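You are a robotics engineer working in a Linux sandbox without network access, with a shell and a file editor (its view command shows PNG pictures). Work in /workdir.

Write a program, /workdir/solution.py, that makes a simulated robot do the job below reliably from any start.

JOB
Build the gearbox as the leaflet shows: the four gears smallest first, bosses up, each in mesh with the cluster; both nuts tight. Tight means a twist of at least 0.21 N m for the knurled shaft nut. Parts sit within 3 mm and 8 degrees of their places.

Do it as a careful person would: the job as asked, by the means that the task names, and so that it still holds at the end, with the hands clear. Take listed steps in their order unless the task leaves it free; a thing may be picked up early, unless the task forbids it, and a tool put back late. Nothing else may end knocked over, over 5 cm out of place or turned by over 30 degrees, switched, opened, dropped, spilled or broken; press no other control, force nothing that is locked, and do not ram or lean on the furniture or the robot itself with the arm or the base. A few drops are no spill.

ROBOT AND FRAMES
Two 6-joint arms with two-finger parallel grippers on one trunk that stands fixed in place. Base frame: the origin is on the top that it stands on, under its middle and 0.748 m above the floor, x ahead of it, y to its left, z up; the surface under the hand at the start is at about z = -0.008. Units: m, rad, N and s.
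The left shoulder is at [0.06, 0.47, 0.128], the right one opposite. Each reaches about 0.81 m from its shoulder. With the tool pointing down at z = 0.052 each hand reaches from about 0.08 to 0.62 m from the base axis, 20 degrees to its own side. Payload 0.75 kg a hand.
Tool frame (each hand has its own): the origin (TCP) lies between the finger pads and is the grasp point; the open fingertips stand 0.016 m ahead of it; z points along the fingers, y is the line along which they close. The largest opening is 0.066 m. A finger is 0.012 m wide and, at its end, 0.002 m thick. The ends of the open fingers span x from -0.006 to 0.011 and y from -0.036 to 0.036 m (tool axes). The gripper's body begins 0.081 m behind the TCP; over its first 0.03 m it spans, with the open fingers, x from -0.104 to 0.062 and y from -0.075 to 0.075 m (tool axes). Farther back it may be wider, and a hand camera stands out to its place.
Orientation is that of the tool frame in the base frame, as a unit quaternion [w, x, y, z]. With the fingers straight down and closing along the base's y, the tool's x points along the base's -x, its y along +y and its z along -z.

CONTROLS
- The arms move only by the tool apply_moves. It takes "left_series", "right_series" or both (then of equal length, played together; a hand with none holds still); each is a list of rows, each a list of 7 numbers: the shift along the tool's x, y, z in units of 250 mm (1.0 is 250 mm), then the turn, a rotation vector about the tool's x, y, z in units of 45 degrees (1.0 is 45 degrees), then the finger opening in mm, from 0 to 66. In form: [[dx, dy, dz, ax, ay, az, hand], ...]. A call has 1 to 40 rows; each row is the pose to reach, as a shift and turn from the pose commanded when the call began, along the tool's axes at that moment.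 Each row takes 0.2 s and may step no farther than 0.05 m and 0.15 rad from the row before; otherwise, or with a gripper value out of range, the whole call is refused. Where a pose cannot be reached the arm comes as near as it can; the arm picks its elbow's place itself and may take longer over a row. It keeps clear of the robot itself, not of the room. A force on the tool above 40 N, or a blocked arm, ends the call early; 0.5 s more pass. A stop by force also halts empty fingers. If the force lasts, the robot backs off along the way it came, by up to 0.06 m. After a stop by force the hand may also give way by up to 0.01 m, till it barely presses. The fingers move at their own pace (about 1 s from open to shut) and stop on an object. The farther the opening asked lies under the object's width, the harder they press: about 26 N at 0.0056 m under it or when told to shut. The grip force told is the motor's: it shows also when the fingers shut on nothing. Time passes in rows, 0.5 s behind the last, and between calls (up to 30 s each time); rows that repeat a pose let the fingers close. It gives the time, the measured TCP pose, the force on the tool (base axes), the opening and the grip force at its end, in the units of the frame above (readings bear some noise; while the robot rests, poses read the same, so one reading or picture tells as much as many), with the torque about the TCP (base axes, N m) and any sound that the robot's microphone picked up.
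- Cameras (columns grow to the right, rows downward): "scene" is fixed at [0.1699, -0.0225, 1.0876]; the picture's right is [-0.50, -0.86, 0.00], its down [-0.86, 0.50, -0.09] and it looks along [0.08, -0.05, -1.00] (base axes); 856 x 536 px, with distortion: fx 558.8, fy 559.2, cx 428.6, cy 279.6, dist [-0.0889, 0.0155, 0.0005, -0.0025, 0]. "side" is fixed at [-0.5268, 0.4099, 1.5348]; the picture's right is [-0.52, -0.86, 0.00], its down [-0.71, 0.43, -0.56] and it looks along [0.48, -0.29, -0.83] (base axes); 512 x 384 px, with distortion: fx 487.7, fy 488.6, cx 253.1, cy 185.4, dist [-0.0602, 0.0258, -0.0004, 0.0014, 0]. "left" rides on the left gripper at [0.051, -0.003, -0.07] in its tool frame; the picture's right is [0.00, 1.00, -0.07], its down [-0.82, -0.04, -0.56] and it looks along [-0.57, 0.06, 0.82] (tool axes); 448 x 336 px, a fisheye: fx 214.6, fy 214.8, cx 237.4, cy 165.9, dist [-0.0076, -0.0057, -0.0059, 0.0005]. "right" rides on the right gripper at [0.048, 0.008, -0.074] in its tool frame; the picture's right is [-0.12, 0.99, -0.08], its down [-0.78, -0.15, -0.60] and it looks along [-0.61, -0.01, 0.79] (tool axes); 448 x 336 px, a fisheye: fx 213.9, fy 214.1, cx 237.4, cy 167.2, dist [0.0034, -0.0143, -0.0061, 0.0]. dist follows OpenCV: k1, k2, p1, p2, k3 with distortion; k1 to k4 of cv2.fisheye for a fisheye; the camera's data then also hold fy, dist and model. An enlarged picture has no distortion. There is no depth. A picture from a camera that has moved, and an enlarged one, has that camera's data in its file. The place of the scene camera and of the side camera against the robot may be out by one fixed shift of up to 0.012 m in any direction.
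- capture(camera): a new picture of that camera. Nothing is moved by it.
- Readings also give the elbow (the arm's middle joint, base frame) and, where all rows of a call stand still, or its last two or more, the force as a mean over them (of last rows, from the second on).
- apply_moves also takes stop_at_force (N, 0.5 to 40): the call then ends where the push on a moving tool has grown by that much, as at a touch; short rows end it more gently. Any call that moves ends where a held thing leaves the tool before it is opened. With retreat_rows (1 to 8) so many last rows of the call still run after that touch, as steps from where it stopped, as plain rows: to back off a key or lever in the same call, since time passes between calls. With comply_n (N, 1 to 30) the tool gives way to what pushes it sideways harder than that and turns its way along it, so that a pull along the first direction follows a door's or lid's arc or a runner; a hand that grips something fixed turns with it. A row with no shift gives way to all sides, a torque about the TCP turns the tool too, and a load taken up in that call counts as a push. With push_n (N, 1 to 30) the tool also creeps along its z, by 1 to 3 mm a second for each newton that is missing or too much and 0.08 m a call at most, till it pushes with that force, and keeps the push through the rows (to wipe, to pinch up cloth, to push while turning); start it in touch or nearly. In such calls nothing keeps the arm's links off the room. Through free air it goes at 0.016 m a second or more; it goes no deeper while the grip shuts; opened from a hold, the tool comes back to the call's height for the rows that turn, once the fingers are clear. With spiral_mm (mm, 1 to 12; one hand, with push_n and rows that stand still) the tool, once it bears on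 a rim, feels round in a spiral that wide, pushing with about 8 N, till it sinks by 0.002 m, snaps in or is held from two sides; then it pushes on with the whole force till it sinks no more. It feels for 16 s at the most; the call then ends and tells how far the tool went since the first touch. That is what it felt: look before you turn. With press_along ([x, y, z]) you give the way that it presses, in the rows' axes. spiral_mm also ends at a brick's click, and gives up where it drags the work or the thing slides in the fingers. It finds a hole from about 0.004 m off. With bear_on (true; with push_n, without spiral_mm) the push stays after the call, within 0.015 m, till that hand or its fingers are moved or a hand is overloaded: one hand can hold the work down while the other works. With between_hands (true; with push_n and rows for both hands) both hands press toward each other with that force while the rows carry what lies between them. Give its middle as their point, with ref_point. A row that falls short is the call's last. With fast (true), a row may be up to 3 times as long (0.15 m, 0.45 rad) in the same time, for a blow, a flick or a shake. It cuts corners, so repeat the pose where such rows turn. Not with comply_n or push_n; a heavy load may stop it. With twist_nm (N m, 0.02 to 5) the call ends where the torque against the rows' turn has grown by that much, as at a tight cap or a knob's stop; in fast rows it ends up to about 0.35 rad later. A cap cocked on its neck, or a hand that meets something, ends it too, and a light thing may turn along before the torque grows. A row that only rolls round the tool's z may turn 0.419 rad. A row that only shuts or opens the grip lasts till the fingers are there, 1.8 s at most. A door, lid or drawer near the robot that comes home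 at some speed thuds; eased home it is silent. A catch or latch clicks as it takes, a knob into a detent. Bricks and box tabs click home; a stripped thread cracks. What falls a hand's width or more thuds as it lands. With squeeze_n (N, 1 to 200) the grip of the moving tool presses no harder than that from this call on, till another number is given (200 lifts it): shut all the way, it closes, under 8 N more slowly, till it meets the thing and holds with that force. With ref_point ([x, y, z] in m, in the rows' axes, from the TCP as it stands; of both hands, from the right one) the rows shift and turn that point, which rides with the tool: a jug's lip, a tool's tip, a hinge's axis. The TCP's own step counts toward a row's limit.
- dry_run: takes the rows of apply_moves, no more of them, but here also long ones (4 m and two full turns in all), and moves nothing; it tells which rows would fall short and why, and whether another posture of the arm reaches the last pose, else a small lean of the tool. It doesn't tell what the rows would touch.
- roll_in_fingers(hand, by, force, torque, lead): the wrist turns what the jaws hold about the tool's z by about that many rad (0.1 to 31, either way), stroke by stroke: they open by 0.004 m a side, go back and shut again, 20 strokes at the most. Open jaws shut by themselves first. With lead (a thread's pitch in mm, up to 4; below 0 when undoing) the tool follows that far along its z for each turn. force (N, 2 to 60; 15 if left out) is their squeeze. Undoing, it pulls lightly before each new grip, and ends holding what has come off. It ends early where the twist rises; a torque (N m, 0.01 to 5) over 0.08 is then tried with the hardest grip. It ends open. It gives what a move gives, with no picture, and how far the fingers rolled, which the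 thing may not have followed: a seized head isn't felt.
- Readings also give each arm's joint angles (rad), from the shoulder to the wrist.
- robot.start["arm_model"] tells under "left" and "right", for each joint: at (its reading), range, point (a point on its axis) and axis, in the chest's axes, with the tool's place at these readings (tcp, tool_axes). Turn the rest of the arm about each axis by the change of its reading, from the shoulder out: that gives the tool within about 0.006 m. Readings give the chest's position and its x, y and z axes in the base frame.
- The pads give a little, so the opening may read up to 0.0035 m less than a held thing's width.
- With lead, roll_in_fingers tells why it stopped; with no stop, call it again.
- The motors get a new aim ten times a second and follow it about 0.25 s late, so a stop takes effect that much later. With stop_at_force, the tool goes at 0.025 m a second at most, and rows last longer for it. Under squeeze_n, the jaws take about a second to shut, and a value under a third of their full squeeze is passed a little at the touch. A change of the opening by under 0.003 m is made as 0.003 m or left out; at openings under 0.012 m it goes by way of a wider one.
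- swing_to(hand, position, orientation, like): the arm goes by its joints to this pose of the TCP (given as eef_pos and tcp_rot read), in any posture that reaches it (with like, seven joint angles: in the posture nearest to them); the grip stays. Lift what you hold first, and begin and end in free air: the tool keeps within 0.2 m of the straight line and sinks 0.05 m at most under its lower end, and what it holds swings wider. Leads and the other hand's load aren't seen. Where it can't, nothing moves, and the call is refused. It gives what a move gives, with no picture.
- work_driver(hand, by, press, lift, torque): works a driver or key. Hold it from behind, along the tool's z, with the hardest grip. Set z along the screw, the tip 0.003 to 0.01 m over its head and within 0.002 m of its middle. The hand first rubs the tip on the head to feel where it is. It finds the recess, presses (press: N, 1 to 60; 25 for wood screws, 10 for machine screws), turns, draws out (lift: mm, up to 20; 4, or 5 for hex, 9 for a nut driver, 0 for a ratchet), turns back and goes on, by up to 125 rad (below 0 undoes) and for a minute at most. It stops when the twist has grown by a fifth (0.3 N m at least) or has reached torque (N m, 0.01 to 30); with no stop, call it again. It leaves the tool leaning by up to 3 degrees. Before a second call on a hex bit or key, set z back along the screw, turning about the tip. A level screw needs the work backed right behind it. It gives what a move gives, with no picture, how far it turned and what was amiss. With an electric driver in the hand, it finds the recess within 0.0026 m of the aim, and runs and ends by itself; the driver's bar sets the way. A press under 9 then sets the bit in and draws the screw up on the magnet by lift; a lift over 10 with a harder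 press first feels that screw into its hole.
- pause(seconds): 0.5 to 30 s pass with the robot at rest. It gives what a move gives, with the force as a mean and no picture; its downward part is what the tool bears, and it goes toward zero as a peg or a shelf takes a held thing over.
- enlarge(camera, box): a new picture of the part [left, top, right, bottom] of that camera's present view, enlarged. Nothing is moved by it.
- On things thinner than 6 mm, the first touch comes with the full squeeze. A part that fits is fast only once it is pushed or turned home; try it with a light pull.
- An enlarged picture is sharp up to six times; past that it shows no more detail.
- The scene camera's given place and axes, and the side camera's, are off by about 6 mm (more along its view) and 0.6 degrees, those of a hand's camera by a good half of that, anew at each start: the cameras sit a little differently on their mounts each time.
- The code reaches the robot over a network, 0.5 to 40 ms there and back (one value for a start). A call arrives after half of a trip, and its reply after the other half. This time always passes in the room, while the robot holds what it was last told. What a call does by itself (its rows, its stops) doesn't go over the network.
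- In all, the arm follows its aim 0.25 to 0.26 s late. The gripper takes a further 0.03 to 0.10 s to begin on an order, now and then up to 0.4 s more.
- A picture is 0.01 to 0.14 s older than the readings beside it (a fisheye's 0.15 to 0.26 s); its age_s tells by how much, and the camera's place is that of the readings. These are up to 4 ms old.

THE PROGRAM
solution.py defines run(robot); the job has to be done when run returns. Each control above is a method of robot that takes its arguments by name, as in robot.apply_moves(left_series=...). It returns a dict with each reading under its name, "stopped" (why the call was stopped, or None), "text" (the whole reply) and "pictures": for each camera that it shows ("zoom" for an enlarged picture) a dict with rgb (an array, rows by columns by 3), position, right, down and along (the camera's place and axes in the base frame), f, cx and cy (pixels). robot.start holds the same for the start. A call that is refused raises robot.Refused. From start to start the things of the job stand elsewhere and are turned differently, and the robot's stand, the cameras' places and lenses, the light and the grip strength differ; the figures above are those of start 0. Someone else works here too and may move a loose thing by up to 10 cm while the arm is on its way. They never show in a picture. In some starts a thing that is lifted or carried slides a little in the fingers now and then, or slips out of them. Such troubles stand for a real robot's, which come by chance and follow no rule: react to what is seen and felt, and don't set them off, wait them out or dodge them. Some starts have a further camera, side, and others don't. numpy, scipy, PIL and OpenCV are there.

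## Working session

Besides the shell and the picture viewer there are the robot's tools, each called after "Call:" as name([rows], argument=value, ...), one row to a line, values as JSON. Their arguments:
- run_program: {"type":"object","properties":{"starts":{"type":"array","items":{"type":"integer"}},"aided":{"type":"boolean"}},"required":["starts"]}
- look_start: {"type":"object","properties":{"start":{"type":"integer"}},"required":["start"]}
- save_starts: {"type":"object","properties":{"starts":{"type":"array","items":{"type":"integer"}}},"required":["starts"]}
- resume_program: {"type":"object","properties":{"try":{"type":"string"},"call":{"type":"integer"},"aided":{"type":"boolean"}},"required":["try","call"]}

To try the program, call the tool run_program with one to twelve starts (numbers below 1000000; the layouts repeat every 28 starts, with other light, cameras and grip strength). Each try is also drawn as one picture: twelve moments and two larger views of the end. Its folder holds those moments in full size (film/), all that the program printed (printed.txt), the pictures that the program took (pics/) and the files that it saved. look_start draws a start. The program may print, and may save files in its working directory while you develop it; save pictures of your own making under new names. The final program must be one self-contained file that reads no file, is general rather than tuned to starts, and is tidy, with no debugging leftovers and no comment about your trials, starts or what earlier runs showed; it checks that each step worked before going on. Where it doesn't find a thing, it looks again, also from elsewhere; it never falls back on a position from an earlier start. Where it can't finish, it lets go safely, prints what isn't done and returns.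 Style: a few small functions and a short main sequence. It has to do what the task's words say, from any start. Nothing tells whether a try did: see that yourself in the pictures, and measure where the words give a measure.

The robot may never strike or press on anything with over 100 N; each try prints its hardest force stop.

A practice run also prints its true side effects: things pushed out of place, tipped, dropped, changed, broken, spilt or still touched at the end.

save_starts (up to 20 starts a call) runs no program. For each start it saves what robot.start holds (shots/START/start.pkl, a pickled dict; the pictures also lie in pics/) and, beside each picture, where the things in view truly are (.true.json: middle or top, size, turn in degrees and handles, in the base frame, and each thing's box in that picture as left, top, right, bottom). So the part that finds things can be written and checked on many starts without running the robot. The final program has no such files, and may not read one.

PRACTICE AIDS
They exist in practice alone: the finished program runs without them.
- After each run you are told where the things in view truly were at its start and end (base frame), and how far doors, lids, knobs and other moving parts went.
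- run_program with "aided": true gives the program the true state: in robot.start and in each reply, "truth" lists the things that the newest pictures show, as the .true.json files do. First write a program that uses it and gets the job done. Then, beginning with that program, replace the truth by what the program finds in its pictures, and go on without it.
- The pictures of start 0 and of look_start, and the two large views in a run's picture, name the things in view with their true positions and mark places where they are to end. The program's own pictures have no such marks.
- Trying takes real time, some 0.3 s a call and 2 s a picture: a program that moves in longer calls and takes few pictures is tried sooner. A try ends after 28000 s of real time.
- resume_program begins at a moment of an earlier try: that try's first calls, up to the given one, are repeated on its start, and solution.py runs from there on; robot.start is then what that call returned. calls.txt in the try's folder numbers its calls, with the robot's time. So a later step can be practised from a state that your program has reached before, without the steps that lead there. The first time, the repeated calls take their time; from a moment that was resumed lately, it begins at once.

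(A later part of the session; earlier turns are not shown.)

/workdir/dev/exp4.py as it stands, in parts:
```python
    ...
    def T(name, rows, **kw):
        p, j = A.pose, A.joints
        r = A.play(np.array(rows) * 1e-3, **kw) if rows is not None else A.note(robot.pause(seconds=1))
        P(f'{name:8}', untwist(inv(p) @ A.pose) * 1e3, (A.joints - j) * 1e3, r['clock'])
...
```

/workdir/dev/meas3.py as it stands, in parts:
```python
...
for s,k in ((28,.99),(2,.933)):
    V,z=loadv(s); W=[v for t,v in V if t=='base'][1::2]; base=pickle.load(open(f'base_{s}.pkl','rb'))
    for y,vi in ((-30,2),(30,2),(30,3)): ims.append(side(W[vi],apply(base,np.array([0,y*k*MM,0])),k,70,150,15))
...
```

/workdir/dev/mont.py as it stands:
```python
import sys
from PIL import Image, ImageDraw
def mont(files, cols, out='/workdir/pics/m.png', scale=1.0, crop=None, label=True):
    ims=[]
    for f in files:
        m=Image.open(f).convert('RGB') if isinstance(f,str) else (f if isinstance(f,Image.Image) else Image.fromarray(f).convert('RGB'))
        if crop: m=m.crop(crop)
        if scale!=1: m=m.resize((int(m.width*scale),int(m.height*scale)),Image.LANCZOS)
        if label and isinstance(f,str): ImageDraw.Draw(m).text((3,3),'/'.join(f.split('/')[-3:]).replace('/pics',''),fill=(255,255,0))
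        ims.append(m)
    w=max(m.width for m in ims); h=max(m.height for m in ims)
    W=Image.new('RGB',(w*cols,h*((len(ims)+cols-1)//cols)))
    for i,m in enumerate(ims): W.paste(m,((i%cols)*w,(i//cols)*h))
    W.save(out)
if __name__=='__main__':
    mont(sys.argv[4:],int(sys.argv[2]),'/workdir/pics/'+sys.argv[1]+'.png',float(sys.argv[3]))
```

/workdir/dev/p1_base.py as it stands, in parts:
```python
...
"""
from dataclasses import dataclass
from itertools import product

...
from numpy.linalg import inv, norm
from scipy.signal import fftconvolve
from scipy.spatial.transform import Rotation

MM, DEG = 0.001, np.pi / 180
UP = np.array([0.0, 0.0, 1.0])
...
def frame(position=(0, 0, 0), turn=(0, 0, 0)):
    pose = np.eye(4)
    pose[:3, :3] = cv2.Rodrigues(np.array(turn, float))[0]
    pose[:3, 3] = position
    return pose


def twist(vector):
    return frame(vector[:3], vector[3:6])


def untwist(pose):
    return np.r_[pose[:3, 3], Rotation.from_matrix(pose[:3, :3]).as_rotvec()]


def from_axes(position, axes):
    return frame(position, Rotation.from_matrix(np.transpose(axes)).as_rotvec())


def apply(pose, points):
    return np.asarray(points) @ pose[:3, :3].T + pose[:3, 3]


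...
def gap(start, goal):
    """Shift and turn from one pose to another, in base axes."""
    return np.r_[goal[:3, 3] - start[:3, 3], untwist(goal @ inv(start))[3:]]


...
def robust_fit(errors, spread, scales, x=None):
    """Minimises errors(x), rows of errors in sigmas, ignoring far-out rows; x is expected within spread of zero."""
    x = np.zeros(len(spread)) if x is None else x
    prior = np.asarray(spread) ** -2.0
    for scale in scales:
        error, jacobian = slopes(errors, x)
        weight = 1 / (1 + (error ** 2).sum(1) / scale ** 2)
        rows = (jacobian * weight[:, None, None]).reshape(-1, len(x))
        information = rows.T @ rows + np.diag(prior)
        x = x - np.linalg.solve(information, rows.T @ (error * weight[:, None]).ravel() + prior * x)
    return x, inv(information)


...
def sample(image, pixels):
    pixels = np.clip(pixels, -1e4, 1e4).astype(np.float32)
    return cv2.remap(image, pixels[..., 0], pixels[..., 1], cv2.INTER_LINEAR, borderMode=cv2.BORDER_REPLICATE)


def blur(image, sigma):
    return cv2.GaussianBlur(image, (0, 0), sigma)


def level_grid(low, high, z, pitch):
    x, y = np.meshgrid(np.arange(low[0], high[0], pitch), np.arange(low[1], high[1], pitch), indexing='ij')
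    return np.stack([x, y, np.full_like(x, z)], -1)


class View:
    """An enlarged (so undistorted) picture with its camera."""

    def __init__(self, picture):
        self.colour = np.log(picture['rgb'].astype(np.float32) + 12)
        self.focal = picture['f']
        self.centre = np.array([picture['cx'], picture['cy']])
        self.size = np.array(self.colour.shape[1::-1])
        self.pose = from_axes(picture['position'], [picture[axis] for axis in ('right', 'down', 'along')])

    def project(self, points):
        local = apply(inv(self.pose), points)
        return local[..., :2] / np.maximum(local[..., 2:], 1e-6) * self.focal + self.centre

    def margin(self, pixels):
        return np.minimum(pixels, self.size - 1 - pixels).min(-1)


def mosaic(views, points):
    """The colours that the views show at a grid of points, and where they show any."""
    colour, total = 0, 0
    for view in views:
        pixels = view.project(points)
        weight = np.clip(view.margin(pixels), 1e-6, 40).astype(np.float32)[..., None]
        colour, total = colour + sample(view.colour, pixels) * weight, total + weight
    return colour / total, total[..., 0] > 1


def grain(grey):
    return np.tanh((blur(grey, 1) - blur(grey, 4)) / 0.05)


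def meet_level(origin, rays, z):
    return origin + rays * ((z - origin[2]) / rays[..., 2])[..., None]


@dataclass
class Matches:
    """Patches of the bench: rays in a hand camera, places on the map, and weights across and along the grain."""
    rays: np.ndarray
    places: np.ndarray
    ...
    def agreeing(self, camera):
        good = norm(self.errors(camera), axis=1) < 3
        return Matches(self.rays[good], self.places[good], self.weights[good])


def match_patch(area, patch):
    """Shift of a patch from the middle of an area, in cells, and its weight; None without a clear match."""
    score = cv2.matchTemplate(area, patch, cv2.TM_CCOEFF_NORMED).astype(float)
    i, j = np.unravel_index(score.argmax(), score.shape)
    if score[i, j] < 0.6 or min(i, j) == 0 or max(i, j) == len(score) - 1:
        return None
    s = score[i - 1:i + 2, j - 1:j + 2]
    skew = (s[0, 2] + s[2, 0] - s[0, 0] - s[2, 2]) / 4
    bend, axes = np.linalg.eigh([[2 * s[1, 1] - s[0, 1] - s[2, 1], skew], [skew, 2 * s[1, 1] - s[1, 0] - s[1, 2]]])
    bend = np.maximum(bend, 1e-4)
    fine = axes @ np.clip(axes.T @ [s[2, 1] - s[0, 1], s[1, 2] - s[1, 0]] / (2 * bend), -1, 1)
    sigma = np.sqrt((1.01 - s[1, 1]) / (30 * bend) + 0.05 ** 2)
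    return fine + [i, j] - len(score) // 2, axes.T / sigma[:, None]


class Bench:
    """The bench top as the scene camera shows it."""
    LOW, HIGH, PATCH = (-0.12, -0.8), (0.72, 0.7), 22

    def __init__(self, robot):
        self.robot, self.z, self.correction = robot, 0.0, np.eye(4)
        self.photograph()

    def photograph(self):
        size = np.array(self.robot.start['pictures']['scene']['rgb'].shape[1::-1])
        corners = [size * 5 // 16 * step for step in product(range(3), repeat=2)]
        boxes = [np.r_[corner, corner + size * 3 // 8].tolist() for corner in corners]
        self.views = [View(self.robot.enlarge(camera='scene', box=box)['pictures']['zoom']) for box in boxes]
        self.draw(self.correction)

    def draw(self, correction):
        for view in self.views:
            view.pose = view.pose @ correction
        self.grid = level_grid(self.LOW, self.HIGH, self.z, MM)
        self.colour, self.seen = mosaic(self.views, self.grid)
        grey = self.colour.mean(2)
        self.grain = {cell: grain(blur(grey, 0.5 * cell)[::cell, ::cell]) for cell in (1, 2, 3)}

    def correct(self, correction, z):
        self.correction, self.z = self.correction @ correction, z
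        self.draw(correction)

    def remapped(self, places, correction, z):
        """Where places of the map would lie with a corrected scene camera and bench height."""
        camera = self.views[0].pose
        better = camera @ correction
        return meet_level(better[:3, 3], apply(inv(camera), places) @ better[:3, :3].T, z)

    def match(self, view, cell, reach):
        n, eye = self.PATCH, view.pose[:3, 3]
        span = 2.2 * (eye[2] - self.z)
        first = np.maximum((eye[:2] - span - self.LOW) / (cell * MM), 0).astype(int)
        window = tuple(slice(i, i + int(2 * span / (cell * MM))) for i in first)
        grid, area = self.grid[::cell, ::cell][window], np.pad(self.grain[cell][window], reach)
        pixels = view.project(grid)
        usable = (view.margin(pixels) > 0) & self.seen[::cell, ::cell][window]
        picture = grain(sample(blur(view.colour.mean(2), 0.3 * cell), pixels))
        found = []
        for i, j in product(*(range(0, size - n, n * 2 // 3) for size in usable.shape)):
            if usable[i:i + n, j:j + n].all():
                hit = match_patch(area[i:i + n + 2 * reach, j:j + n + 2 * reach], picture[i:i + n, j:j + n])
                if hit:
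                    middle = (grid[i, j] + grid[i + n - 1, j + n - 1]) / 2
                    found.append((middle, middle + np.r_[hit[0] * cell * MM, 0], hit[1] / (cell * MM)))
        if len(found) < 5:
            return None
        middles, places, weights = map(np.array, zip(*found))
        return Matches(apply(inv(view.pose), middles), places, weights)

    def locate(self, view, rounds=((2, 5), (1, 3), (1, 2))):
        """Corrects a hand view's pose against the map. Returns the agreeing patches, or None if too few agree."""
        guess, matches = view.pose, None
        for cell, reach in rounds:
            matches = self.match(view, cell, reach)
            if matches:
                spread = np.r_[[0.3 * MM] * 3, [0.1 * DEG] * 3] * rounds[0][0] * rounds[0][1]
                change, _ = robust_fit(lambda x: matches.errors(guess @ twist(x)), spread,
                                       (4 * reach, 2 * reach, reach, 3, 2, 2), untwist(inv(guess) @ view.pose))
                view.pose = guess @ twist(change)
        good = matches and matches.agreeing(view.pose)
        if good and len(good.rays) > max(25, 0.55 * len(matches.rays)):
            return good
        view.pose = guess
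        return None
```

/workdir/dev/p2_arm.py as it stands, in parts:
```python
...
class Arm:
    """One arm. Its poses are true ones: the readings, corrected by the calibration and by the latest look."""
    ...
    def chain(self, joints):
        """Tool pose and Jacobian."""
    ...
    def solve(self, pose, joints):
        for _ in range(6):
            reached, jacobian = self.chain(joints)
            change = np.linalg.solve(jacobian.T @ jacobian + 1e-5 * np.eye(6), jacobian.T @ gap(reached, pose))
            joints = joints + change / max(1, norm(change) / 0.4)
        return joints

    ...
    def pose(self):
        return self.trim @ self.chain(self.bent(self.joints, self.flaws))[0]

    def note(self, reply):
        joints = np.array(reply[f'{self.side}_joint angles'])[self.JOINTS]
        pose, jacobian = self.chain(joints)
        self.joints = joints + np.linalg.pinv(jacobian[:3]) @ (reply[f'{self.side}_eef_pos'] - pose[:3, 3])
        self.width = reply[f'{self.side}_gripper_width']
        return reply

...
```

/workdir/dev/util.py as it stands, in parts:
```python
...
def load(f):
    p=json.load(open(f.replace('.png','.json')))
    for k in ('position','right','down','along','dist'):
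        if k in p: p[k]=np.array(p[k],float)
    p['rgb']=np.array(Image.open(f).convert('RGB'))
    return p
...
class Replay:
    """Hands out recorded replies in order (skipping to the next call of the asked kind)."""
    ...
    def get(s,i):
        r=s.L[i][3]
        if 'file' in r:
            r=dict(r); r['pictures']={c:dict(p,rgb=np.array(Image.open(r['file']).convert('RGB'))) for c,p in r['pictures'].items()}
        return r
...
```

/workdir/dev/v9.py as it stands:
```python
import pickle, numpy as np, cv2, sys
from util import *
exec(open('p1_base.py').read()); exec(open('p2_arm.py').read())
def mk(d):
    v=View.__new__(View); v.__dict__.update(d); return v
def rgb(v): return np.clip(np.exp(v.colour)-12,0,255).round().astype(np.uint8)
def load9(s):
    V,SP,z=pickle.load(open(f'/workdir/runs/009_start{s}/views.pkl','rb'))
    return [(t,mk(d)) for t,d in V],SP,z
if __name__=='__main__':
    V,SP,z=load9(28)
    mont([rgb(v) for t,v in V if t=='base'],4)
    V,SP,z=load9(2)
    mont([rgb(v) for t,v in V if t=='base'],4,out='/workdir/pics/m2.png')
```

Call:
run_program(starts=[0])

```text
start 0: the program ran to its end; ended at 55 s after 55 calls; force stops 0; side effects: none; picture: runs/010_start0/film.png
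truly, at the start (base frame, m): bronze washer middle [0.262, 0.228, 0.029], turned -91.0 degrees; spacer collar middle [0.297, -0.458, -0.001], turned 79.0 degrees; black shim middle [0.265, 0.179, 0.029], turned -86.0 degrees; stepped gear cluster middle [0.183, 0.179, 0.034], turned -127.0 degrees; smallest gear middle [0.349, 0.215, 0.001], turned 64.0 degrees; small gear middle [0.4, -0.454, 0.001], turned -138.0 degrees; large gear middle [0.425, -0.304, 0.001], turned -61.0 degrees; largest gear middle [0.149, -0.16, 0.001], turned 20.0 degrees; bearing bridge middle [0.405, -0.007, -0.002], turned -89.0 degrees; knurled shaft nut middle [0.423, 0.08, -0.001], turned -26.0 degrees; knurled shaft nut middle [0.319, 0.033, -0.001], turned 31.0 degrees; knurled tower cap middle [0.314, 0.318, 0.007], turned -137.0 degrees; throttle slide middle [0.379, 0.366, 0.029], turned -61.0 degrees; red choke plunger middle [0.375, 0.412, 0.025], turned -86.0 degrees; orange air filter middle [0.239, 0.424, 0.014], turned -49.0 degrees; leaflet middle [0.604, -0.11, 0.126], turned -79.0 degrees
truly, at the end (base frame, m): bronze washer middle [0.262, 0.228, 0.029], turned -91.0 degrees; spacer collar middle [0.297, -0.458, -0.001], turned 79.0 degrees; black shim middle [0.265, 0.179, 0.029], turned -86.0 degrees; stepped gear cluster middle [0.183, 0.179, 0.034], turned -127.0 degrees; smallest gear middle [0.349, 0.215, 0.001], turned 64.0 degrees; small gear middle [0.4, -0.454, 0.001], turned -138.0 degrees; large gear middle [0.425, -0.304, 0.001], turned -61.0 degrees; largest gear middle [0.149, -0.16, 0.001], turned 20.0 degrees; bearing bridge middle [0.405, -0.007, -0.002], turned -89.0 degrees; knurled shaft nut middle [0.423, 0.08, -0.001], turned -26.0 degrees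; knurled shaft nut middle [0.319, 0.033, -0.001], turned 31.0 degrees; knurled tower cap middle [0.314, 0.318, 0.007], turned -137.0 degrees; throttle slide middle [0.379, 0.366, 0.029], turned -61.0 degrees; leaflet middle [0.604, -0.11, 0.126], turned -79.0 degrees; red choke plunger middle [0.375, 0.412, 0.025], turned -86.0 degrees; orange air filter middle [0.239, 0.424, 0.014], turned -49.0 degrees
```

```bash
cd /workdir && cat $(ls -d runs/* | tail -1)/log.txt | grep -v '^left\|^chest'
```

```text
pause    [  0.2  -0.0   0.3   0.0   0.0   0.0] [ -0.0  -0.7   1.9  -0.0  -1.2  -0.0] 4.1
pause    [  0.0   0.0   0.0   0.0   0.0   0.0] [  0.0   0.0   0.0   0.0   0.0   0.0] 5.7
zero1    [  0.0   0.0   0.0   0.0   0.0   0.0] [  0.0   0.0   0.0   0.0   0.0   0.0] 6.4
zero1    [  0.0   0.0   0.0   0.0   0.0   0.0] [  0.0   0.0   0.0   0.0   0.0   0.0] 7.1
zero1    [  0.0   0.0   0.0   0.0   0.0   0.0] [  0.0   0.0   0.0   0.0   0.0   0.0] 7.9
zero1    [  0.0   0.0   0.0   0.0   0.0   0.0] [  0.0   0.0   0.0   0.0   0.0   0.0] 8.6
zero1    [  0.0   0.0   0.0   0.0   0.0   0.0] [  0.0   0.0   0.0   0.0   0.0   0.0] 9.3
zero1    [  0.0   0.0   0.0   0.0   0.0   0.0] [  0.0   0.0   0.0   0.0   0.0   0.0] 10.1
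pause    [  0.1  -0.1   0.0   0.1   0.2   0.1] [ -0.1  -0.1   0.2  -0.0   0.2   0.0] 11.6
pause    [ -0.0   0.0   0.0  -0.0   0.0  -0.0] [  0.0   0.0   0.0   0.0   0.0   0.0] 13.2
zero4    [  0.0   0.0  -0.0  -0.0  -0.6  -0.0] [  0.0  -0.4   0.6  -0.0  -0.8  -0.0] 14.5
zero4    [  0.0   0.0   0.0   0.0   0.0  -0.0] [  0.0   0.0   0.0   0.0   0.0   0.0] 15.8
zero4    [  0.0   0.0   0.0   0.0   0.0  -0.0] [  0.0   0.0   0.0   0.0   0.0   0.0] 17.2
zero4    [  0.0   0.0   0.0   0.0   0.0  -0.0] [  0.0   0.0   0.0   0.0   0.0   0.0] 18.5
zero4    [  0.0   0.0   0.0   0.0   0.0  -0.0] [  0.0   0.0   0.0   0.0   0.0   0.0] 19.9
zero4    [  0.0   0.0   0.0   0.0   0.0  -0.0] [  0.0   0.0   0.0   0.0   0.0   0.0] 21.2
y.5      [  0.0  -0.0  -0.2  -0.0  -0.5   0.0] [  0.0  -0.4  -0.2  -0.0   0.1   0.0] 21.9
y.5      [  0.0  -0.0  -0.1  -0.0  -0.2   0.0] [  0.0  -0.2  -0.1  -0.0   0.0   0.0] 22.7
y.5      [ -0.0   0.5  -0.0  -0.1  -0.1  -1.2] [  1.2   0.1  -0.1   0.1  -0.1   0.0] 23.4
y.5      [  0.1   0.2   0.0  -0.2   0.3  -0.3] [  0.3  -0.2   0.2   0.2   0.2   0.0] 24.1
y.5      [ -0.1   1.0   0.2  -0.1   0.2  -0.3] [  2.4   0.5  -0.0   0.2  -0.3   2.0] 24.9
y.5      [ -0.0   0.1  -0.0  -0.1  -0.1  -0.3] [  0.3   0.1  -0.1   0.1  -0.1   0.0] 25.6
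y.5      [  0.1   0.3  -0.1   0.5  -0.1  -0.0] [  1.0  -0.3   0.0  -0.5   0.2   1.0] 26.4
y.5      [ -0.4   1.1  -0.0   0.1  -2.1  -0.7] [  2.7   0.0  -0.0  -0.2  -2.0   2.0] 27.1
y-.5x3   [ -0.1   0.2  -0.0  -0.2  -0.3   1.6] [  0.4   0.2  -0.2   0.2  -0.3   2.0] 28.2
y-.5x3   [  0.0   0.0   0.0  -0.0   0.0  -0.0] [  0.0   0.0   0.0   0.0   0.0   0.0] 29.4
y-.5x3   [  1.5  -0.1   0.8   0.2   3.2   0.1] [ -0.1  -2.7   6.4  -0.1  -0.5   0.0] 30.5
y-.5x3   [  0.0   0.0   0.0  -0.0   0.0  -0.0] [  0.0   0.0   0.0   0.0   0.0   0.0] 31.7
y-.5x3   [  0.5  -0.4  -1.2   0.3  -2.7   0.8] [ -0.8  -3.7   1.0  -0.4  -0.0  -0.0] 32.8
y-.5x3   [ -0.1  -1.1   0.3  -0.1  -0.2  -1.2] [ -2.8   0.2   0.7   0.1  -1.1  -4.0] 34.0
y-.5x3   [ -0.1  -1.4  -0.2  -0.3  -0.5   0.5] [ -3.5  -0.3  -0.2   0.2   0.0  -3.0] 35.1
y-.5x3   [ -0.0   0.0  -0.0  -0.0  -0.0   0.0] [  0.0   0.0   0.0   0.0   0.0   0.0] 36.2
y.5 stop [ -0.0   0.0  -0.0  -0.0  -0.0   0.0] [  0.0   0.0   0.0   0.0   0.0   0.0] 37.0
y.5 stop [ -0.0   0.0  -0.0  -0.0  -0.0   0.0] [  0.0   0.0   0.0   0.0   0.0   0.0] 37.7
y.5 stop [ -0.0   0.0  -0.0  -0.0  -0.0   0.0] [  0.0   0.0   0.0   0.0   0.0   0.0] 38.5
y.5 stop [ -0.0   0.0  -0.0  -0.0  -0.0   0.0] [  0.0   0.0   0.0   0.0   0.0   0.0] 39.2
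y.5 stop [ -0.0   0.0  -0.0  -0.0  -0.0   0.0] [  0.0   0.0   0.0   0.0   0.0   0.0] 39.9
y.5 stop [  0.0   0.8   0.2   0.0   0.5   0.0] [  2.0   0.3   0.2  -0.0  -0.0   2.0] 40.7
y.5 stop [  0.1   0.9   0.1  -0.0   0.4  -1.2] [  2.2   0.1   0.2   0.1   0.1   1.0] 41.4
y.5 stop [  0.1   0.7  -0.1   0.1  -0.1   0.3] [  1.7  -0.3   0.0  -0.1   0.1   2.0] 42.1
zerostop [ -0.0   0.0   0.0   0.0  -0.0  -0.0] [  0.0   0.0   0.0   0.0   0.0   0.0] 42.9
zerostop [ -0.0   0.0   0.0   0.0  -0.0  -0.0] [  0.0   0.0   0.0   0.0   0.0   0.0] 43.6
zerostop [ -0.0   0.0   0.0   0.0  -0.0  -0.0] [  0.0   0.0   0.0   0.0   0.0   0.0] 44.4
zerostop [ -0.0   0.0   0.0   0.0  -0.0  -0.0] [  0.0   0.0   0.0   0.0   0.0   0.0] 45.1
y+-5     [  0.1   4.1  -0.0  -0.0  -0.4   0.9] [ 10.1   0.2  -0.3   0.1  -0.3  11.0] 46.0
y+-5     [ -0.0  -3.7   0.0  -0.0   0.5   0.0] [ -9.0  -0.2   0.3  -0.0   0.4  -9.0] 47.0
y+-5     [ -0.1   2.7   0.2   0.2  -0.1   0.4] [  6.6   0.6  -0.2  -0.2  -0.5   7.0] 47.9
y+-5     [  0.0  -3.1   0.0  -0.2   0.5   0.7] [ -7.7  -0.2   0.3   0.2   0.3  -7.0] 48.9
y+-5     [  0.3   3.8  -0.2   0.3  -0.0  -0.6] [  9.5  -0.6   0.2  -0.2   0.5   9.0] 49.8
y+-5     [ -0.2  -1.9   0.1  -0.1   0.0  -1.2] [ -4.8   0.3  -0.1   0.1  -0.2  -6.0] 50.8
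y+-5     [  0.2   3.0  -0.1  -0.1  -0.2  -0.3] [  7.3  -0.2  -0.1   0.1   0.1   7.0] 51.7
y+-5     [ -0.3  -3.3  -0.1   0.3  -0.7   0.8] [ -7.8   0.1  -0.4  -0.4  -0.3  -7.0] 52.6
push     [ -1.1   0.1   0.1  -0.3  -6.0  -0.1] [  0.1  -0.2   0.7   0.1  -6.4   0.0] 53.6
push     [ -0.2  -0.3   2.2   0.2  -2.2   0.6] [ -0.7  -0.4   7.9  -0.3  -9.7  -0.0] 54.5
clock: 54.5
right_eef_pos: [0.2675, -0.118, 0.1965]
right_tcp_rot: [0.002, -0.477, 0.879, -0.002]
right_force: [7.4, 13.0, 5.9]
right_mean force: [6.43, 12.3, 5.22]
right_ft_torque: [-0.35, 0.14, -0.01]
right_gripper_width: 0.0659
right_finger_force: 0.0
right_joint angles: [1.042, 0.168, 0.0, 1.463, -0.005, 1.511, 0.045]
right_elbow: [0.1151, -0.3761, 0.4139]
right joints allow a turn about the tool's z of: [2.967, -2.967]
```

```bash
cd /workdir/dev && cat > t12.py <<'E'
from v9 import *
np.set_printoptions(precision=1, suppress=True, linewidth=200, formatter={'float':lambda x:f'{x:7.2f}'})
for d in ('009_start28','009_start2','007_start5'):
  R=Replay('/workdir/runs/'+d)
  for side in ('left','right'):
    a=Arm(R,side,None)
    q=a.joints-a.SAG; C=a.chain(q)[0]; X=[];Y=[];N=[]
    for c in R.L:
        if c[1]=='swing_to': break
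        if c[1]=='apply_moves' and f'{side}_series' in c[2]:
            rows=c[2][f'{side}_series']; row=np.array(rows[-1][:6])*([.25]*3+[np.pi/4]*3)
            j0=a.joints; a.note(c[3]); C=C@twist(row); q0=q; q=a.solve(C,a.joints)
            X.append(a.chain(a.joints)[1].T@np.r_[c[3][side+'_force'],c[3][side+'_ft_torque']]); Y.append((q-a.joints)*1e3)
    if len(X)<5: continue
    X=np.array(X);Y=np.array(Y); k=np.array([np.polyfit(X[:,i],Y[:,i],1) for i in range(6)])
    print(d,side,len(X)); print(' mrad/Nm',k[:,0],'off',k[:,1]); print(' res    ',(Y-X*k[:,0]-k[:,1]).std(0),'std',Y.std(0)); print(' tau lo ',np.percentile(X,5,axis=0),'hi ',np.percentile(X,95,axis=0))
E
python t12.py
```

```text
009_start28 left 45
 mrad/Nm [  -3.94   -1.22   -1.98    1.09    1.41  -17.15] off [   0.01  -11.81   -6.52    0.97    0.24   -1.27]
 res     [   3.37   14.89    4.08    4.31    4.51    3.97] std [   3.72   15.00    8.44    4.31    5.35    4.04]
 tau lo  [  -0.66   -2.17   -4.50   -0.41   -2.73   -0.06] hi  [   0.71    2.20    5.46    0.25    3.61    0.08]
009_start28 right 64
 mrad/Nm [  -1.43   -3.10   -2.14    8.08    1.90  -27.35] off [  -0.26  -15.51   -5.19    2.47   -1.65   -2.00]
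 res     [   2.83   14.70    3.30    4.82    5.13    5.25] std [   2.88   15.25    8.13    5.09    6.16    5.38]
 tau lo  [  -0.47   -1.72   -4.84   -0.46   -3.27   -0.08] hi  [   0.80    2.90    5.14    0.20    2.70    0.06]
009_start2 left 50
 mrad/Nm [  -2.64   -1.74   -1.90    8.72    1.82  -28.69] off [  -0.12  -13.86   -5.48    2.50   -0.75   -0.56]
 res     [   3.03   17.62    4.28    3.92    5.39    4.83] std [   3.23   17.81    8.16    4.27    6.63    4.94]
 tau lo  [  -0.69   -2.22   -5.06   -0.42   -3.71   -0.05] hi  [   0.66    2.68    4.66    0.21    2.68    0.06]
009_start2 right 87
 mrad/Nm [  -1.03   -3.50   -1.83    2.17    0.67  -15.48] off [   0.54  -18.31   -6.72    0.06   -2.73    0.12]
 res     [   3.03   16.31    4.35    5.24    4.77    4.39] std [   3.07   17.34    7.83    5.26    4.97    4.46]
 tau lo  [  -0.42   -2.28   -4.75   -0.37   -3.58   -0.10] hi  [   1.01    3.28    5.14    0.32    2.74    0.09]
```

```bash
cd /workdir/dev && mkdir -p old && cp p1_base.py p2_arm.py old/ && sed -i "s#open('p1_base.py')#open('old/p1_base.py')#; s#open('p2_arm.py')#open('old/p2_arm.py')#" v9.py && python - <<'E'
s=open('p1_base.py').read()
s=s.replace("from dataclasses import dataclass\n","from copy import copy\nfrom dataclasses import dataclass\n").replace("from scipy.signal import fftconvolve\n","")
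a=s.index("class View:"); b=s.index("def grain(")
s=s[:a]+'''class View:
    """A picture with its camera: a fisheye's, or an enlarged one, which has no distortion."""

    def __init__(self, picture):
        self.colour = picture['rgb'].astype(np.float32)
        self.focal = np.array([picture['f'], picture.get('fy', picture['f'])])
        self.centre = np.array([picture['cx'], picture['cy']])
        self.lens = np.r_[picture['dist'][::-1], 1] if picture.get('model') == 'fisheye' else None
        self.pose = from_axes(picture['position'], [picture[axis] for axis in ('right', 'down', 'along')])

    @property
    def size(self):
        return np.array(self.colour.shape[1::-1])

    def project(self, points):
        local = apply(inv(self.pose), points)
        flat = local[..., :2] / np.maximum(local[..., 2:], 1e-6)
        if self.lens is not None:
            tangent = norm(flat, axis=-1, keepdims=True) + 1e-12
            angle = np.arctan(tangent)
            flat = flat / tangent * angle * np.polyval(self.lens, angle ** 2)
        return flat * self.focal + self.centre

    def margin(self, pixels):
        return np.minimum(pixels, self.size - 1 - pixels).min(-1)

    def flatten(self, grid):
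        """Logarithmic colours at a grid of points, and which of the points are in the picture."""
        pixels = self.project(grid)
        colour = sample(self.colour, pixels)
        return np.log(colour + 12), (self.margin(pixels) > 0) & colour.any(-1)


def stitch(tiles):
    """One view out of three by three enlargements."""
    whole, total = copy(tiles[4]), 0
    whole.centre = whole.centre + whole.size
    for tile in tiles:
        zoom = whole.focal / tile.focal
        weight = np.minimum(tile.margin(np.indices(tile.size).T), 40).astype(np.float32)[..., None]
        placing = np.c_[np.diag(zoom), whole.centre - zoom * tile.centre]
        total = total + cv2.warpAffine(np.dstack([tile.colour * weight, weight]), placing, 3 * whole.size)
    whole.colour = total[..., :3] / np.maximum(total[..., 3:], 1e-6)
    return whole


'''+s[b:]
s=s.replace("0.05 ** 2)","0.2 ** 2)")
a=s.index("class Bench:"); b=s.index("        found = []")
s=s[:a]+'''class Bench:
    """The bench top as the scene camera shows it, on a map with cells of a millimetre."""
    LOW, HIGH, PATCH = (-0.12, -0.8), (0.72, 0.7), 22

    def __init__(self, robot):
        self.robot, self.z, self.correction = robot, 0.0, np.eye(4)

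    def photograph(self):
        size = np.array(self.robot.start['pictures']['scene']['rgb'].shape[1::-1])
        corners = [size * 5 // 16 * step for step in product(range(3), repeat=2)]
        boxes = [np.r_[corner, corner + size * 3 // 8].tolist() for corner in corners]
        self.view = stitch([View(self.robot.enlarge(camera='scene', box=box)['pictures']['zoom']) for box in boxes])
        self.draw(self.correction)

    def draw(self, correction):
        self.view.pose = self.view.pose @ correction
        self.grid = level_grid(self.LOW, self.HIGH, self.z, MM)
        self.colour, self.seen = self.view.flatten(self.grid)
        grey = self.colour.mean(2)
        self.grain = {cell: grain(blur(grey, 0.5 * cell)[::cell, ::cell]) for cell in (1, 2, 3)}

    def correct(self, correction, z):
        self.correction, self.z = self.correction @ correction, z
        self.draw(correction)

    def remapped(self, places, correction, z):
        """Where places of the map would lie with a corrected scene camera and bench height."""
        better = self.view.pose @ correction
        return meet_level(better[:3, 3], apply(inv(self.view.pose), places) @ better[:3, :3].T, z)

    def match(self, view, cell, reach):
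        n, eye = self.PATCH, view.pose[:3, 3]
        span = 1.8 * (eye[2] - self.z)
        first = np.maximum((eye[:2] - span - self.LOW) / (cell * MM), 0).astype(int)
        window = tuple(slice(i, i + int(2 * span / (cell * MM))) for i in first)
        grid, area = self.grid[::cell, ::cell][window], np.pad(self.grain[cell][window], reach)
        colour, seen = view.flatten(grid)
        picture, usable = grain(colour.mean(2)), seen & self.seen[::cell, ::cell][window]
'''+s[b:]
a=s.index("    def locate(self")
s=s[:a]+'''    def locate(self, view, rounds):
        """Corrects a hand view's pose against the map. Returns the agreeing patches, or None if too few agree."""
        guess, spread = view.pose, np.r_[[0.3 * MM] * 3, [0.1 * DEG] * 3] * np.prod(rounds[0])
        for cell, reach in rounds:
            matches = self.match(view, cell, reach)
            if not matches:
                return None
            change = robust_fit(lambda x: matches.errors(guess @ twist(x)), spread,
                                (4 * reach, 2 * reach, reach, 3, 2, 2), untwist(inv(guess) @ view.pose))
            view.pose = guess @ twist(change)
        good = matches.agreeing(view.pose)
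        return good if len(good.rays) > max(25, 0.55 * len(matches.rays)) else None
'''
s=s.replace("    return x, inv(information)","    return x")
open('p1_base.py','w').write(s)
E
cat > p3_sight.py <<'E'


# ---------------------------------------------------------------- shapes, and how they are found in pictures

def loop(z, radius, straight=(0, 0), middle=(0, 0)):
    """The short edges, as pairs of points, that make up a level circle or a box with rounded corners."""
    angles = (np.arange(97) + 0.5) * np.pi / 48
    way = np.c_[np.cos(angles), np.sin(angles)]
    corners = np.c_[way * radius + np.sign(way) * straight + middle, np.full(97, z)]
    length = np.r_[0, np.cumsum(norm(np.diff(corners, axis=0), axis=1))]
    marks = np.linspace(0, length[-1], int(length[-1] / 2) + 40)
    points = np.transpose([np.interp(marks, length, column) for column in corners.T])
    return np.stack([points[:-1], points[1:]], 1)


def flanks(z, count, radius):
    """The edges of a ring of teeth where they cross the pitch circle."""
    angles = (np.arange(2 * count) + 0.5) * np.pi / count
    way = np.c_[np.cos(angles), np.sin(angles), 0 * angles]
    return np.stack([way * (radius - 0.5), way * (radius + 0.5)], 1) + UP * z


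@dataclass
class Shape:
    """A kind of thing, in millimetres at the kit's nominal size, about the middle of its underside."""
    loops: list
    radius: float
    height: float
    width: float = 0       # where the fingers hold it
    pinch: float = 0       # how high they hold it
    teeth: tuple = ()      # height, count, pitch radius
    round: bool = True


def ring(bore, radius, height, pinch):
    return Shape([loop(height, bore), loop(height, radius)], radius, height, 2 * radius, pinch)


def gear(count):
    return Shape([loop(18, radius) for radius in (9.85, 13, 16.7, 18.6)], count + 2, 18, 37.2, 14, (8.5, count, count))


WASHER, SHIM, COLLAR, NUT = ring(6.1, 14, 3, 0.5), ring(10.3, 18, 3, 0.5), ring(9.85, 13.5, 14, 7), ring(5.3, 13.8, 14, 6)
CLUSTER = Shape([loop(86, 5.9), loop(86, 8.2)], 44, 86, 17.5, 77, (7.3, 55, 42.6))
BRIDGE = Shape([loop(12, 1, (47, 15)), loop(12, 5.9, middle=(30, 0)), loop(12, 5.9, middle=(-30, 0))],
               51, 12, 32, 6, round=False)
THIN, THICK, FLOOR, STUD_TOP = 30, -30, 20, 136
STUDS = [loop(STUD_TOP, 4, middle=(THIN, 0)), loop(STUD_TOP, 4, middle=(THICK, 0))]
SHOULDER = Shape([loop(104, 9.4), loop(109, 7)], 10, 109)
PLATE = Shape([loop(8, 1, (119, 69), (-2, 0)), loop(21, 30, (53, 23.5), (-2, 0)), loop(21, 34, (53, 23.5), (-2, 0))],
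              141, 22, round=False)


def edge_field(colour):
    """Each cell's edge direction as a complex number with the angle doubled, so that light and dark may swap."""
    smooth = blur(colour, 0.7)
    slope = (cv2.Sobel(smooth, -1, 0, 1) + 1j * cv2.Sobel(smooth, -1, 1, 0)) / 8
    strength = np.sqrt((abs(slope) ** 2).mean(2)) + 1e-6
    return (slope ** 2).mean(2) / (strength * (strength + 0.04))


def correlate(field, cells, weights):
    """For each cell of a field, the weighted mean of the field at the given offsets from it."""
    half = int(abs(cells).max()) + 2
    kernel = np.zeros((2 * half + 1,) * 2, np.float32)
    for corner in product((0, 1), repeat=2):
        near = np.floor(cells).astype(int) + corner
        np.add.at(kernel, tuple((near + half).T), weights * np.prod(1 - abs(near - cells), 1) / len(cells))
    return cv2.filter2D(field.astype(np.float32), -1, kernel, borderType=cv2.BORDER_CONSTANT)


@dataclass
class Sighting:
    score: float
    pose: np.ndarray


class Search:
    """How well a shape would fit a view at each place near the origin of a plane, standing on that plane."""

    def __init__(self, view, shape, unit, plane, reach, pitch, yaws=(0,)):
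        self.view, self.unit, self.plane, self.pitch = view, unit, plane, pitch
        self.half = np.ceil((np.ones(2) * reach + shape.radius * unit) / pitch + 2) * pitch
        self.places = level_grid(-self.half, self.half, 0, pitch)
        self.score, self.yaw = self.match_loops(shape.loops, yaws)
        if shape.teeth:
            wave = self.match_teeth(*shape.teeth)
            self.score, self.yaw = 0.5 * self.score + 0.8 * abs(wave), np.angle(wave) / shape.teeth[1]
        self.score[(abs(self.places[..., :2]) > reach).any(-1)] = 0

    def level(self, z):
        return self.view.flatten(apply(self.plane, self.places + UP * z * self.unit))

    def match_loops(self, loops, yaws):
        edges, levels = np.concatenate(loops), []
        for z in np.unique(edges[:, 0, 2]):
            colour, seen = self.level(z)
            levels.append((edge_field(colour) * seen, edges[edges[:, 0, 2] == z] @ [1, 1j, 0]))
        best, best_yaw = -1, 0
        for yaw in yaws:
            score = 0
            for field, ends in levels:
                ends = ends * np.exp(1j * yaw) * self.unit / self.pitch
                middles, normals = ends.mean(1), -np.exp(2j * np.angle(ends[:, 1] - ends[:, 0])) * len(ends) / len(edges)
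                cells = np.c_[middles.real, middles.imag]
                score = score + correlate(field.real, cells, normals.real) + correlate(field.imag, cells, normals.imag)
            best, best_yaw = np.maximum(score, best), np.where(score > best, yaw, best_yaw)
        return best, best_yaw

    def match_teeth(self, z, count, radius):
        colour, seen = self.level(z)
        grey = colour.mean(2)
        stripes = np.tanh((grey - blur(grey, 2 * MM / self.pitch)) / 0.08) * seen
        angles = np.arange(12 * count) * np.pi / (6 * count)
        cells = np.c_[np.cos(angles), np.sin(angles)] * radius * self.unit / self.pitch
        return correlate(stripes, cells, np.cos(count * angles)) + 1j * correlate(stripes, cells, np.sin(count * angles))

    def rule_out(self, place, radius):
        self.score[norm((self.places - apply(inv(self.plane), place))[..., :2], axis=-1) < radius] = 0

    def best(self):
        cell = np.unravel_index(self.score.argmax(), self.score.shape)
        return Sighting(self.score[cell], self.plane @ frame(self.places[cell], UP * self.yaw[cell]))


def trace(view, edges, reach):
    """Looks across each edge for its image. Returns the pixels found, and normals as long as each find is sure."""
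    ends = view.project(edges)
    middles, along = ends.mean(1), ends[:, 1] - ends[:, 0]
    normals = along[:, ::-1] * [1, -1] / norm(along, axis=1, keepdims=True)
    offsets = np.arange(-2 * reach, 2 * reach + 0.1, 0.2)
    profiles = sample(blur(view.colour, 0.6), middles[:, None] + normals[:, None] * offsets[:, None])
    slope = norm(np.gradient(cv2.GaussianBlur(profiles, (15, 1), 2.5), 0.2, axis=1), axis=2)
    peak = np.pad((slope[:, 1:-1] > slope[:, :-2]) & (slope[:, 1:-1] >= slope[:, 2:]), ((0, 0), (1, 1)))
    sureness = peak * slope / (slope + 12) * np.exp(-0.5 * (offsets / reach) ** 2) * (view.margin(middles) > 2)[:, None]
    return middles + normals * offsets[sureness.argmax(1), None], normals * sureness.max(1)[:, None]


def fit_edges(views, edges, guess, spread, start=None):
    """Fits a thing's edges to views. spread: how far its pose, in its own axes, and its size may be off the guess."""
    def placed(x, points):
        return apply(guess @ twist(x), points * (1 + x[6]))

    def errors(x):
        points = placed(x, edges.mean(1))
        return np.concatenate([((view.project(points) - pixels) * normals).sum(1)
                               for view, (pixels, normals) in zip(views, traces)])[:, None] / 0.5

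    x = np.r_[untwist(inv(guess) @ (guess if start is None else start)), 0]
    for reach in (4, 3, 2, 1.5, 1.5):
        traces = [trace(view, placed(x, edges), reach) for view in views]
        x = robust_fit(errors, np.array(spread) + 1e-6, (reach, reach * 0.7), x)
    return guess @ twist(x), 1 + x[6]


def edges_of(shape):
    return np.concatenate(shape.loops + ([flanks(*shape.teeth)] if shape.teeth else []))
E
cat > lib.py <<'E'
import pickle, sys, time
from util import *
import os
for _f in ('p1_base.py','p2_arm.py','p3_sight.py','p4_plan.py','p5_job.py'):
    if os.path.exists('/workdir/dev/'+_f): exec(compile(open('/workdir/dev/'+_f).read(),_f,'exec'))
np.set_printoptions(precision=2, suppress=True, linewidth=200)
def oldview(d):
    v=View.__new__(View); v.colour=np.exp(d['colour'])-12; v.focal=np.ones(2)*d['focal']; v.centre=d['centre']; v.pose=d['pose']; v.lens=None; return v
def loadv(s):
    V,SP,z=pickle.load(open(f'views_{s}.pkl','rb')); return [(t,oldview(d)) for t,d in V],z
def overlay(v,pts,size=440,margin=12,col=(0,255,0)):
    p=v.project(pts.reshape(-1,3)); c=(p.min(0)+p.max(0))/2; h=min((p.max(0)-p.min(0)).max()/2+margin,max(v.size)*.6); k=size/2/h
    im=cv2.warpAffine(v.colour,np.array([[k,0,size/2-k*c[0]],[0,k,size/2-k*c[1]]]),(size,size),flags=cv2.INTER_CUBIC).clip(0,255).astype(np.uint8)
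    for q in ((p-c)*k+size/2): cv2.circle(im,tuple((q*16).astype(int).tolist()),14,col,-1,cv2.LINE_AA,4)
    return im
SH={'bronze washer':WASHER,'black shim':SHIM,'spacer collar':COLLAR,'knurled shaft nut':NUT,'stepped gear cluster':CLUSTER,'bearing bridge':BRIDGE,'smallest gear':gear(37),'small gear':gear(41),'large gear':gear(45),'largest gear':gear(48)}
E
cat > t13.py <<'E'
from lib import *
ims=[]
for s,k in ((28,.99),(2,.933)):
    V,z=loadv(s); u=k*MM
    for t,v in V:
        if t=='base' or v.focal[0]<230: continue
        sh=SH[t['name']]; st=35*u if sh is WASHER or sh is SHIM else 0
        t0=time.time(); b=Search(v,sh,u,frame([*t['centre'][:2],z+st]),.03,.5*MM,(0,) if sh.round else np.arange(0,180,3)*DEG).best()
        p,f=fit_edges([v],edges_of(sh)*u,b.pose,[2*MM,2*MM,3*MM,3*DEG,3*DEG,2*DEG,0])
        print(s,t['name'],f'{b.score:.2f}',gap(b.pose,p)*[1e3,1e3,1e3,1/DEG,1/DEG,1/DEG],f'{time.time()-t0:.1f}')
        if s==2: ims.append(overlay(v,apply(p,edges_of(sh).mean(1)*u),360))
    W=[v for t,v in V if t=='base'][1::2]; base=pickle.load(open(f'base_{s}.pkl','rb'))@frame(turn=UP*np.pi/2)
    E=np.concatenate(PLATE.loops+STUDS)*u
    p,f=fit_edges(W,E,base,[2*MM,2*MM,3*MM,1*DEG,1*DEG,2*DEG,.02]); print(gap(base,p)*1e3,f*k)
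    if s==28: mont([overlay(W[0],apply(p,E.mean(1)*f),900),overlay(W[1],apply(p,E.mean(1)*f),900)],2,out='/workdir/pics/m2.png')
mont(ims[:15],5)
E
python t13.py
```

```text
28 bronze washer 0.72 [ 0.08 -0.29 -0.92 -2.04  3.42  0.  ] 0.0
28 black shim 0.74 [ 0.12  0.51  1.22 -0.22  0.08 -0.01] 0.0
28 stepped gear cluster 0.80 [-0.68  0.71  4.77 -0.4  -0.15 -0.07] 0.1
28 stepped gear cluster 0.76 [-0.16  0.67  1.17 -0.33 -0.15  0.02] 0.1
28 smallest gear 0.82 [-0.79  0.79  2.48  0.45  0.25  0.06] 0.1
28 smallest gear 0.67 [-0.68  0.78  1.36 -0.3  -0.42  0.6 ] 0.1
28 knurled shaft nut 0.65 [-0.68  0.15  1.44 -0.17  1.6  -0.04] 0.0
28 knurled shaft nut 0.69 [ 0.17  0.74  1.1   1.44 -1.4   0.04] 0.0
28 spacer collar 0.73 [ 0.68 -0.21  0.08 -1.97 -2.17  0.02] 0.0
28 small gear 0.77 [-0.36  0.1   0.41  0.36  0.39  0.12] 0.1
28 small gear 0.61 [-0.29  0.34  0.37  0.39 -0.37  0.52] 0.1
28 large gear 0.76 [-0.14 -0.09  0.24 -0.27  0.24  0.21] 0.1
28 large gear 0.65 [-0.08  0.02 -0.05  0.38 -0.38  0.16] 0.1
28 largest gear 0.85 [-0.57 -0.43  1.5   0.07  0.8  -0.09] 0.1
28 largest gear 0.83 [-0.06 -1.05  1.25  0.16  0.01  0.03] 0.1
[ 0.22 -0.19  1.78 -1.71 -3.13 -2.73] 0.9805554276865758
2 bronze washer 0.58 [-0.29 -0.13  0.8   0.08 -0.24  0.01] 0.0
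2 spacer collar 0.53 [ 0.27 -0.14 -0.63  0.84 -1.04 -0.03] 0.0
2 black shim 0.51 [-0.31  0.25  2.34  1.62  0.93  0.01] 0.0
2 stepped gear cluster 0.79 [-0.17  0.72  3.47 -0.32 -0.12  0.01] 0.1
2 stepped gear cluster 0.82 [-0.05 -0.49 -0.41 -0.26 -0.23  0.01] 0.1
2 small gear 0.80 [-0.02 -0.25  0.62 -0.79  0.1   0.04] 0.1
2 small gear 0.70 [-0.48  0.14  1.09  0.02 -0.23  0.3 ] 0.1
2 smallest gear 0.84 [-0.5  -0.52  1.54 -0.31  1.86 -0.02] 0.0
2 smallest gear 0.86 [-0.23 -0.24  0.74  0.29  0.12  0.11] 0.1
2 large gear 0.77 [ 0.01 -0.24 -0.05 -0.31  0.25  0.12] 0.1
2 large gear 0.67 [ 0.3   0.3  -0.03  0.47 -0.14  0.43] 0.1
2 largest gear 0.78 [ 0.4   0.04 -0.43 -0.2  -0.11  0.24] 0.1
2 largest gear 0.59 [ 0.2  -0.2  -0.39  0.44 -0.48 -0.31] 0.1
2 bearing bridge 0.72 [ 0.09  0.56 -1.69 -0.97  2.21  0.58] 0.6
2 knurled shaft nut 0.64 [-0.15  0.22 -0.51  1.34  0.67 -0.06] 0.0
2 knurled shaft nut 0.65 [-0.18 -0.04  0.53 -0.65  1.27 -0.03] 0.0
[-0.02 -0.17  0.32 -0.92 -3.15  7.85] 0.9281001878082589
```

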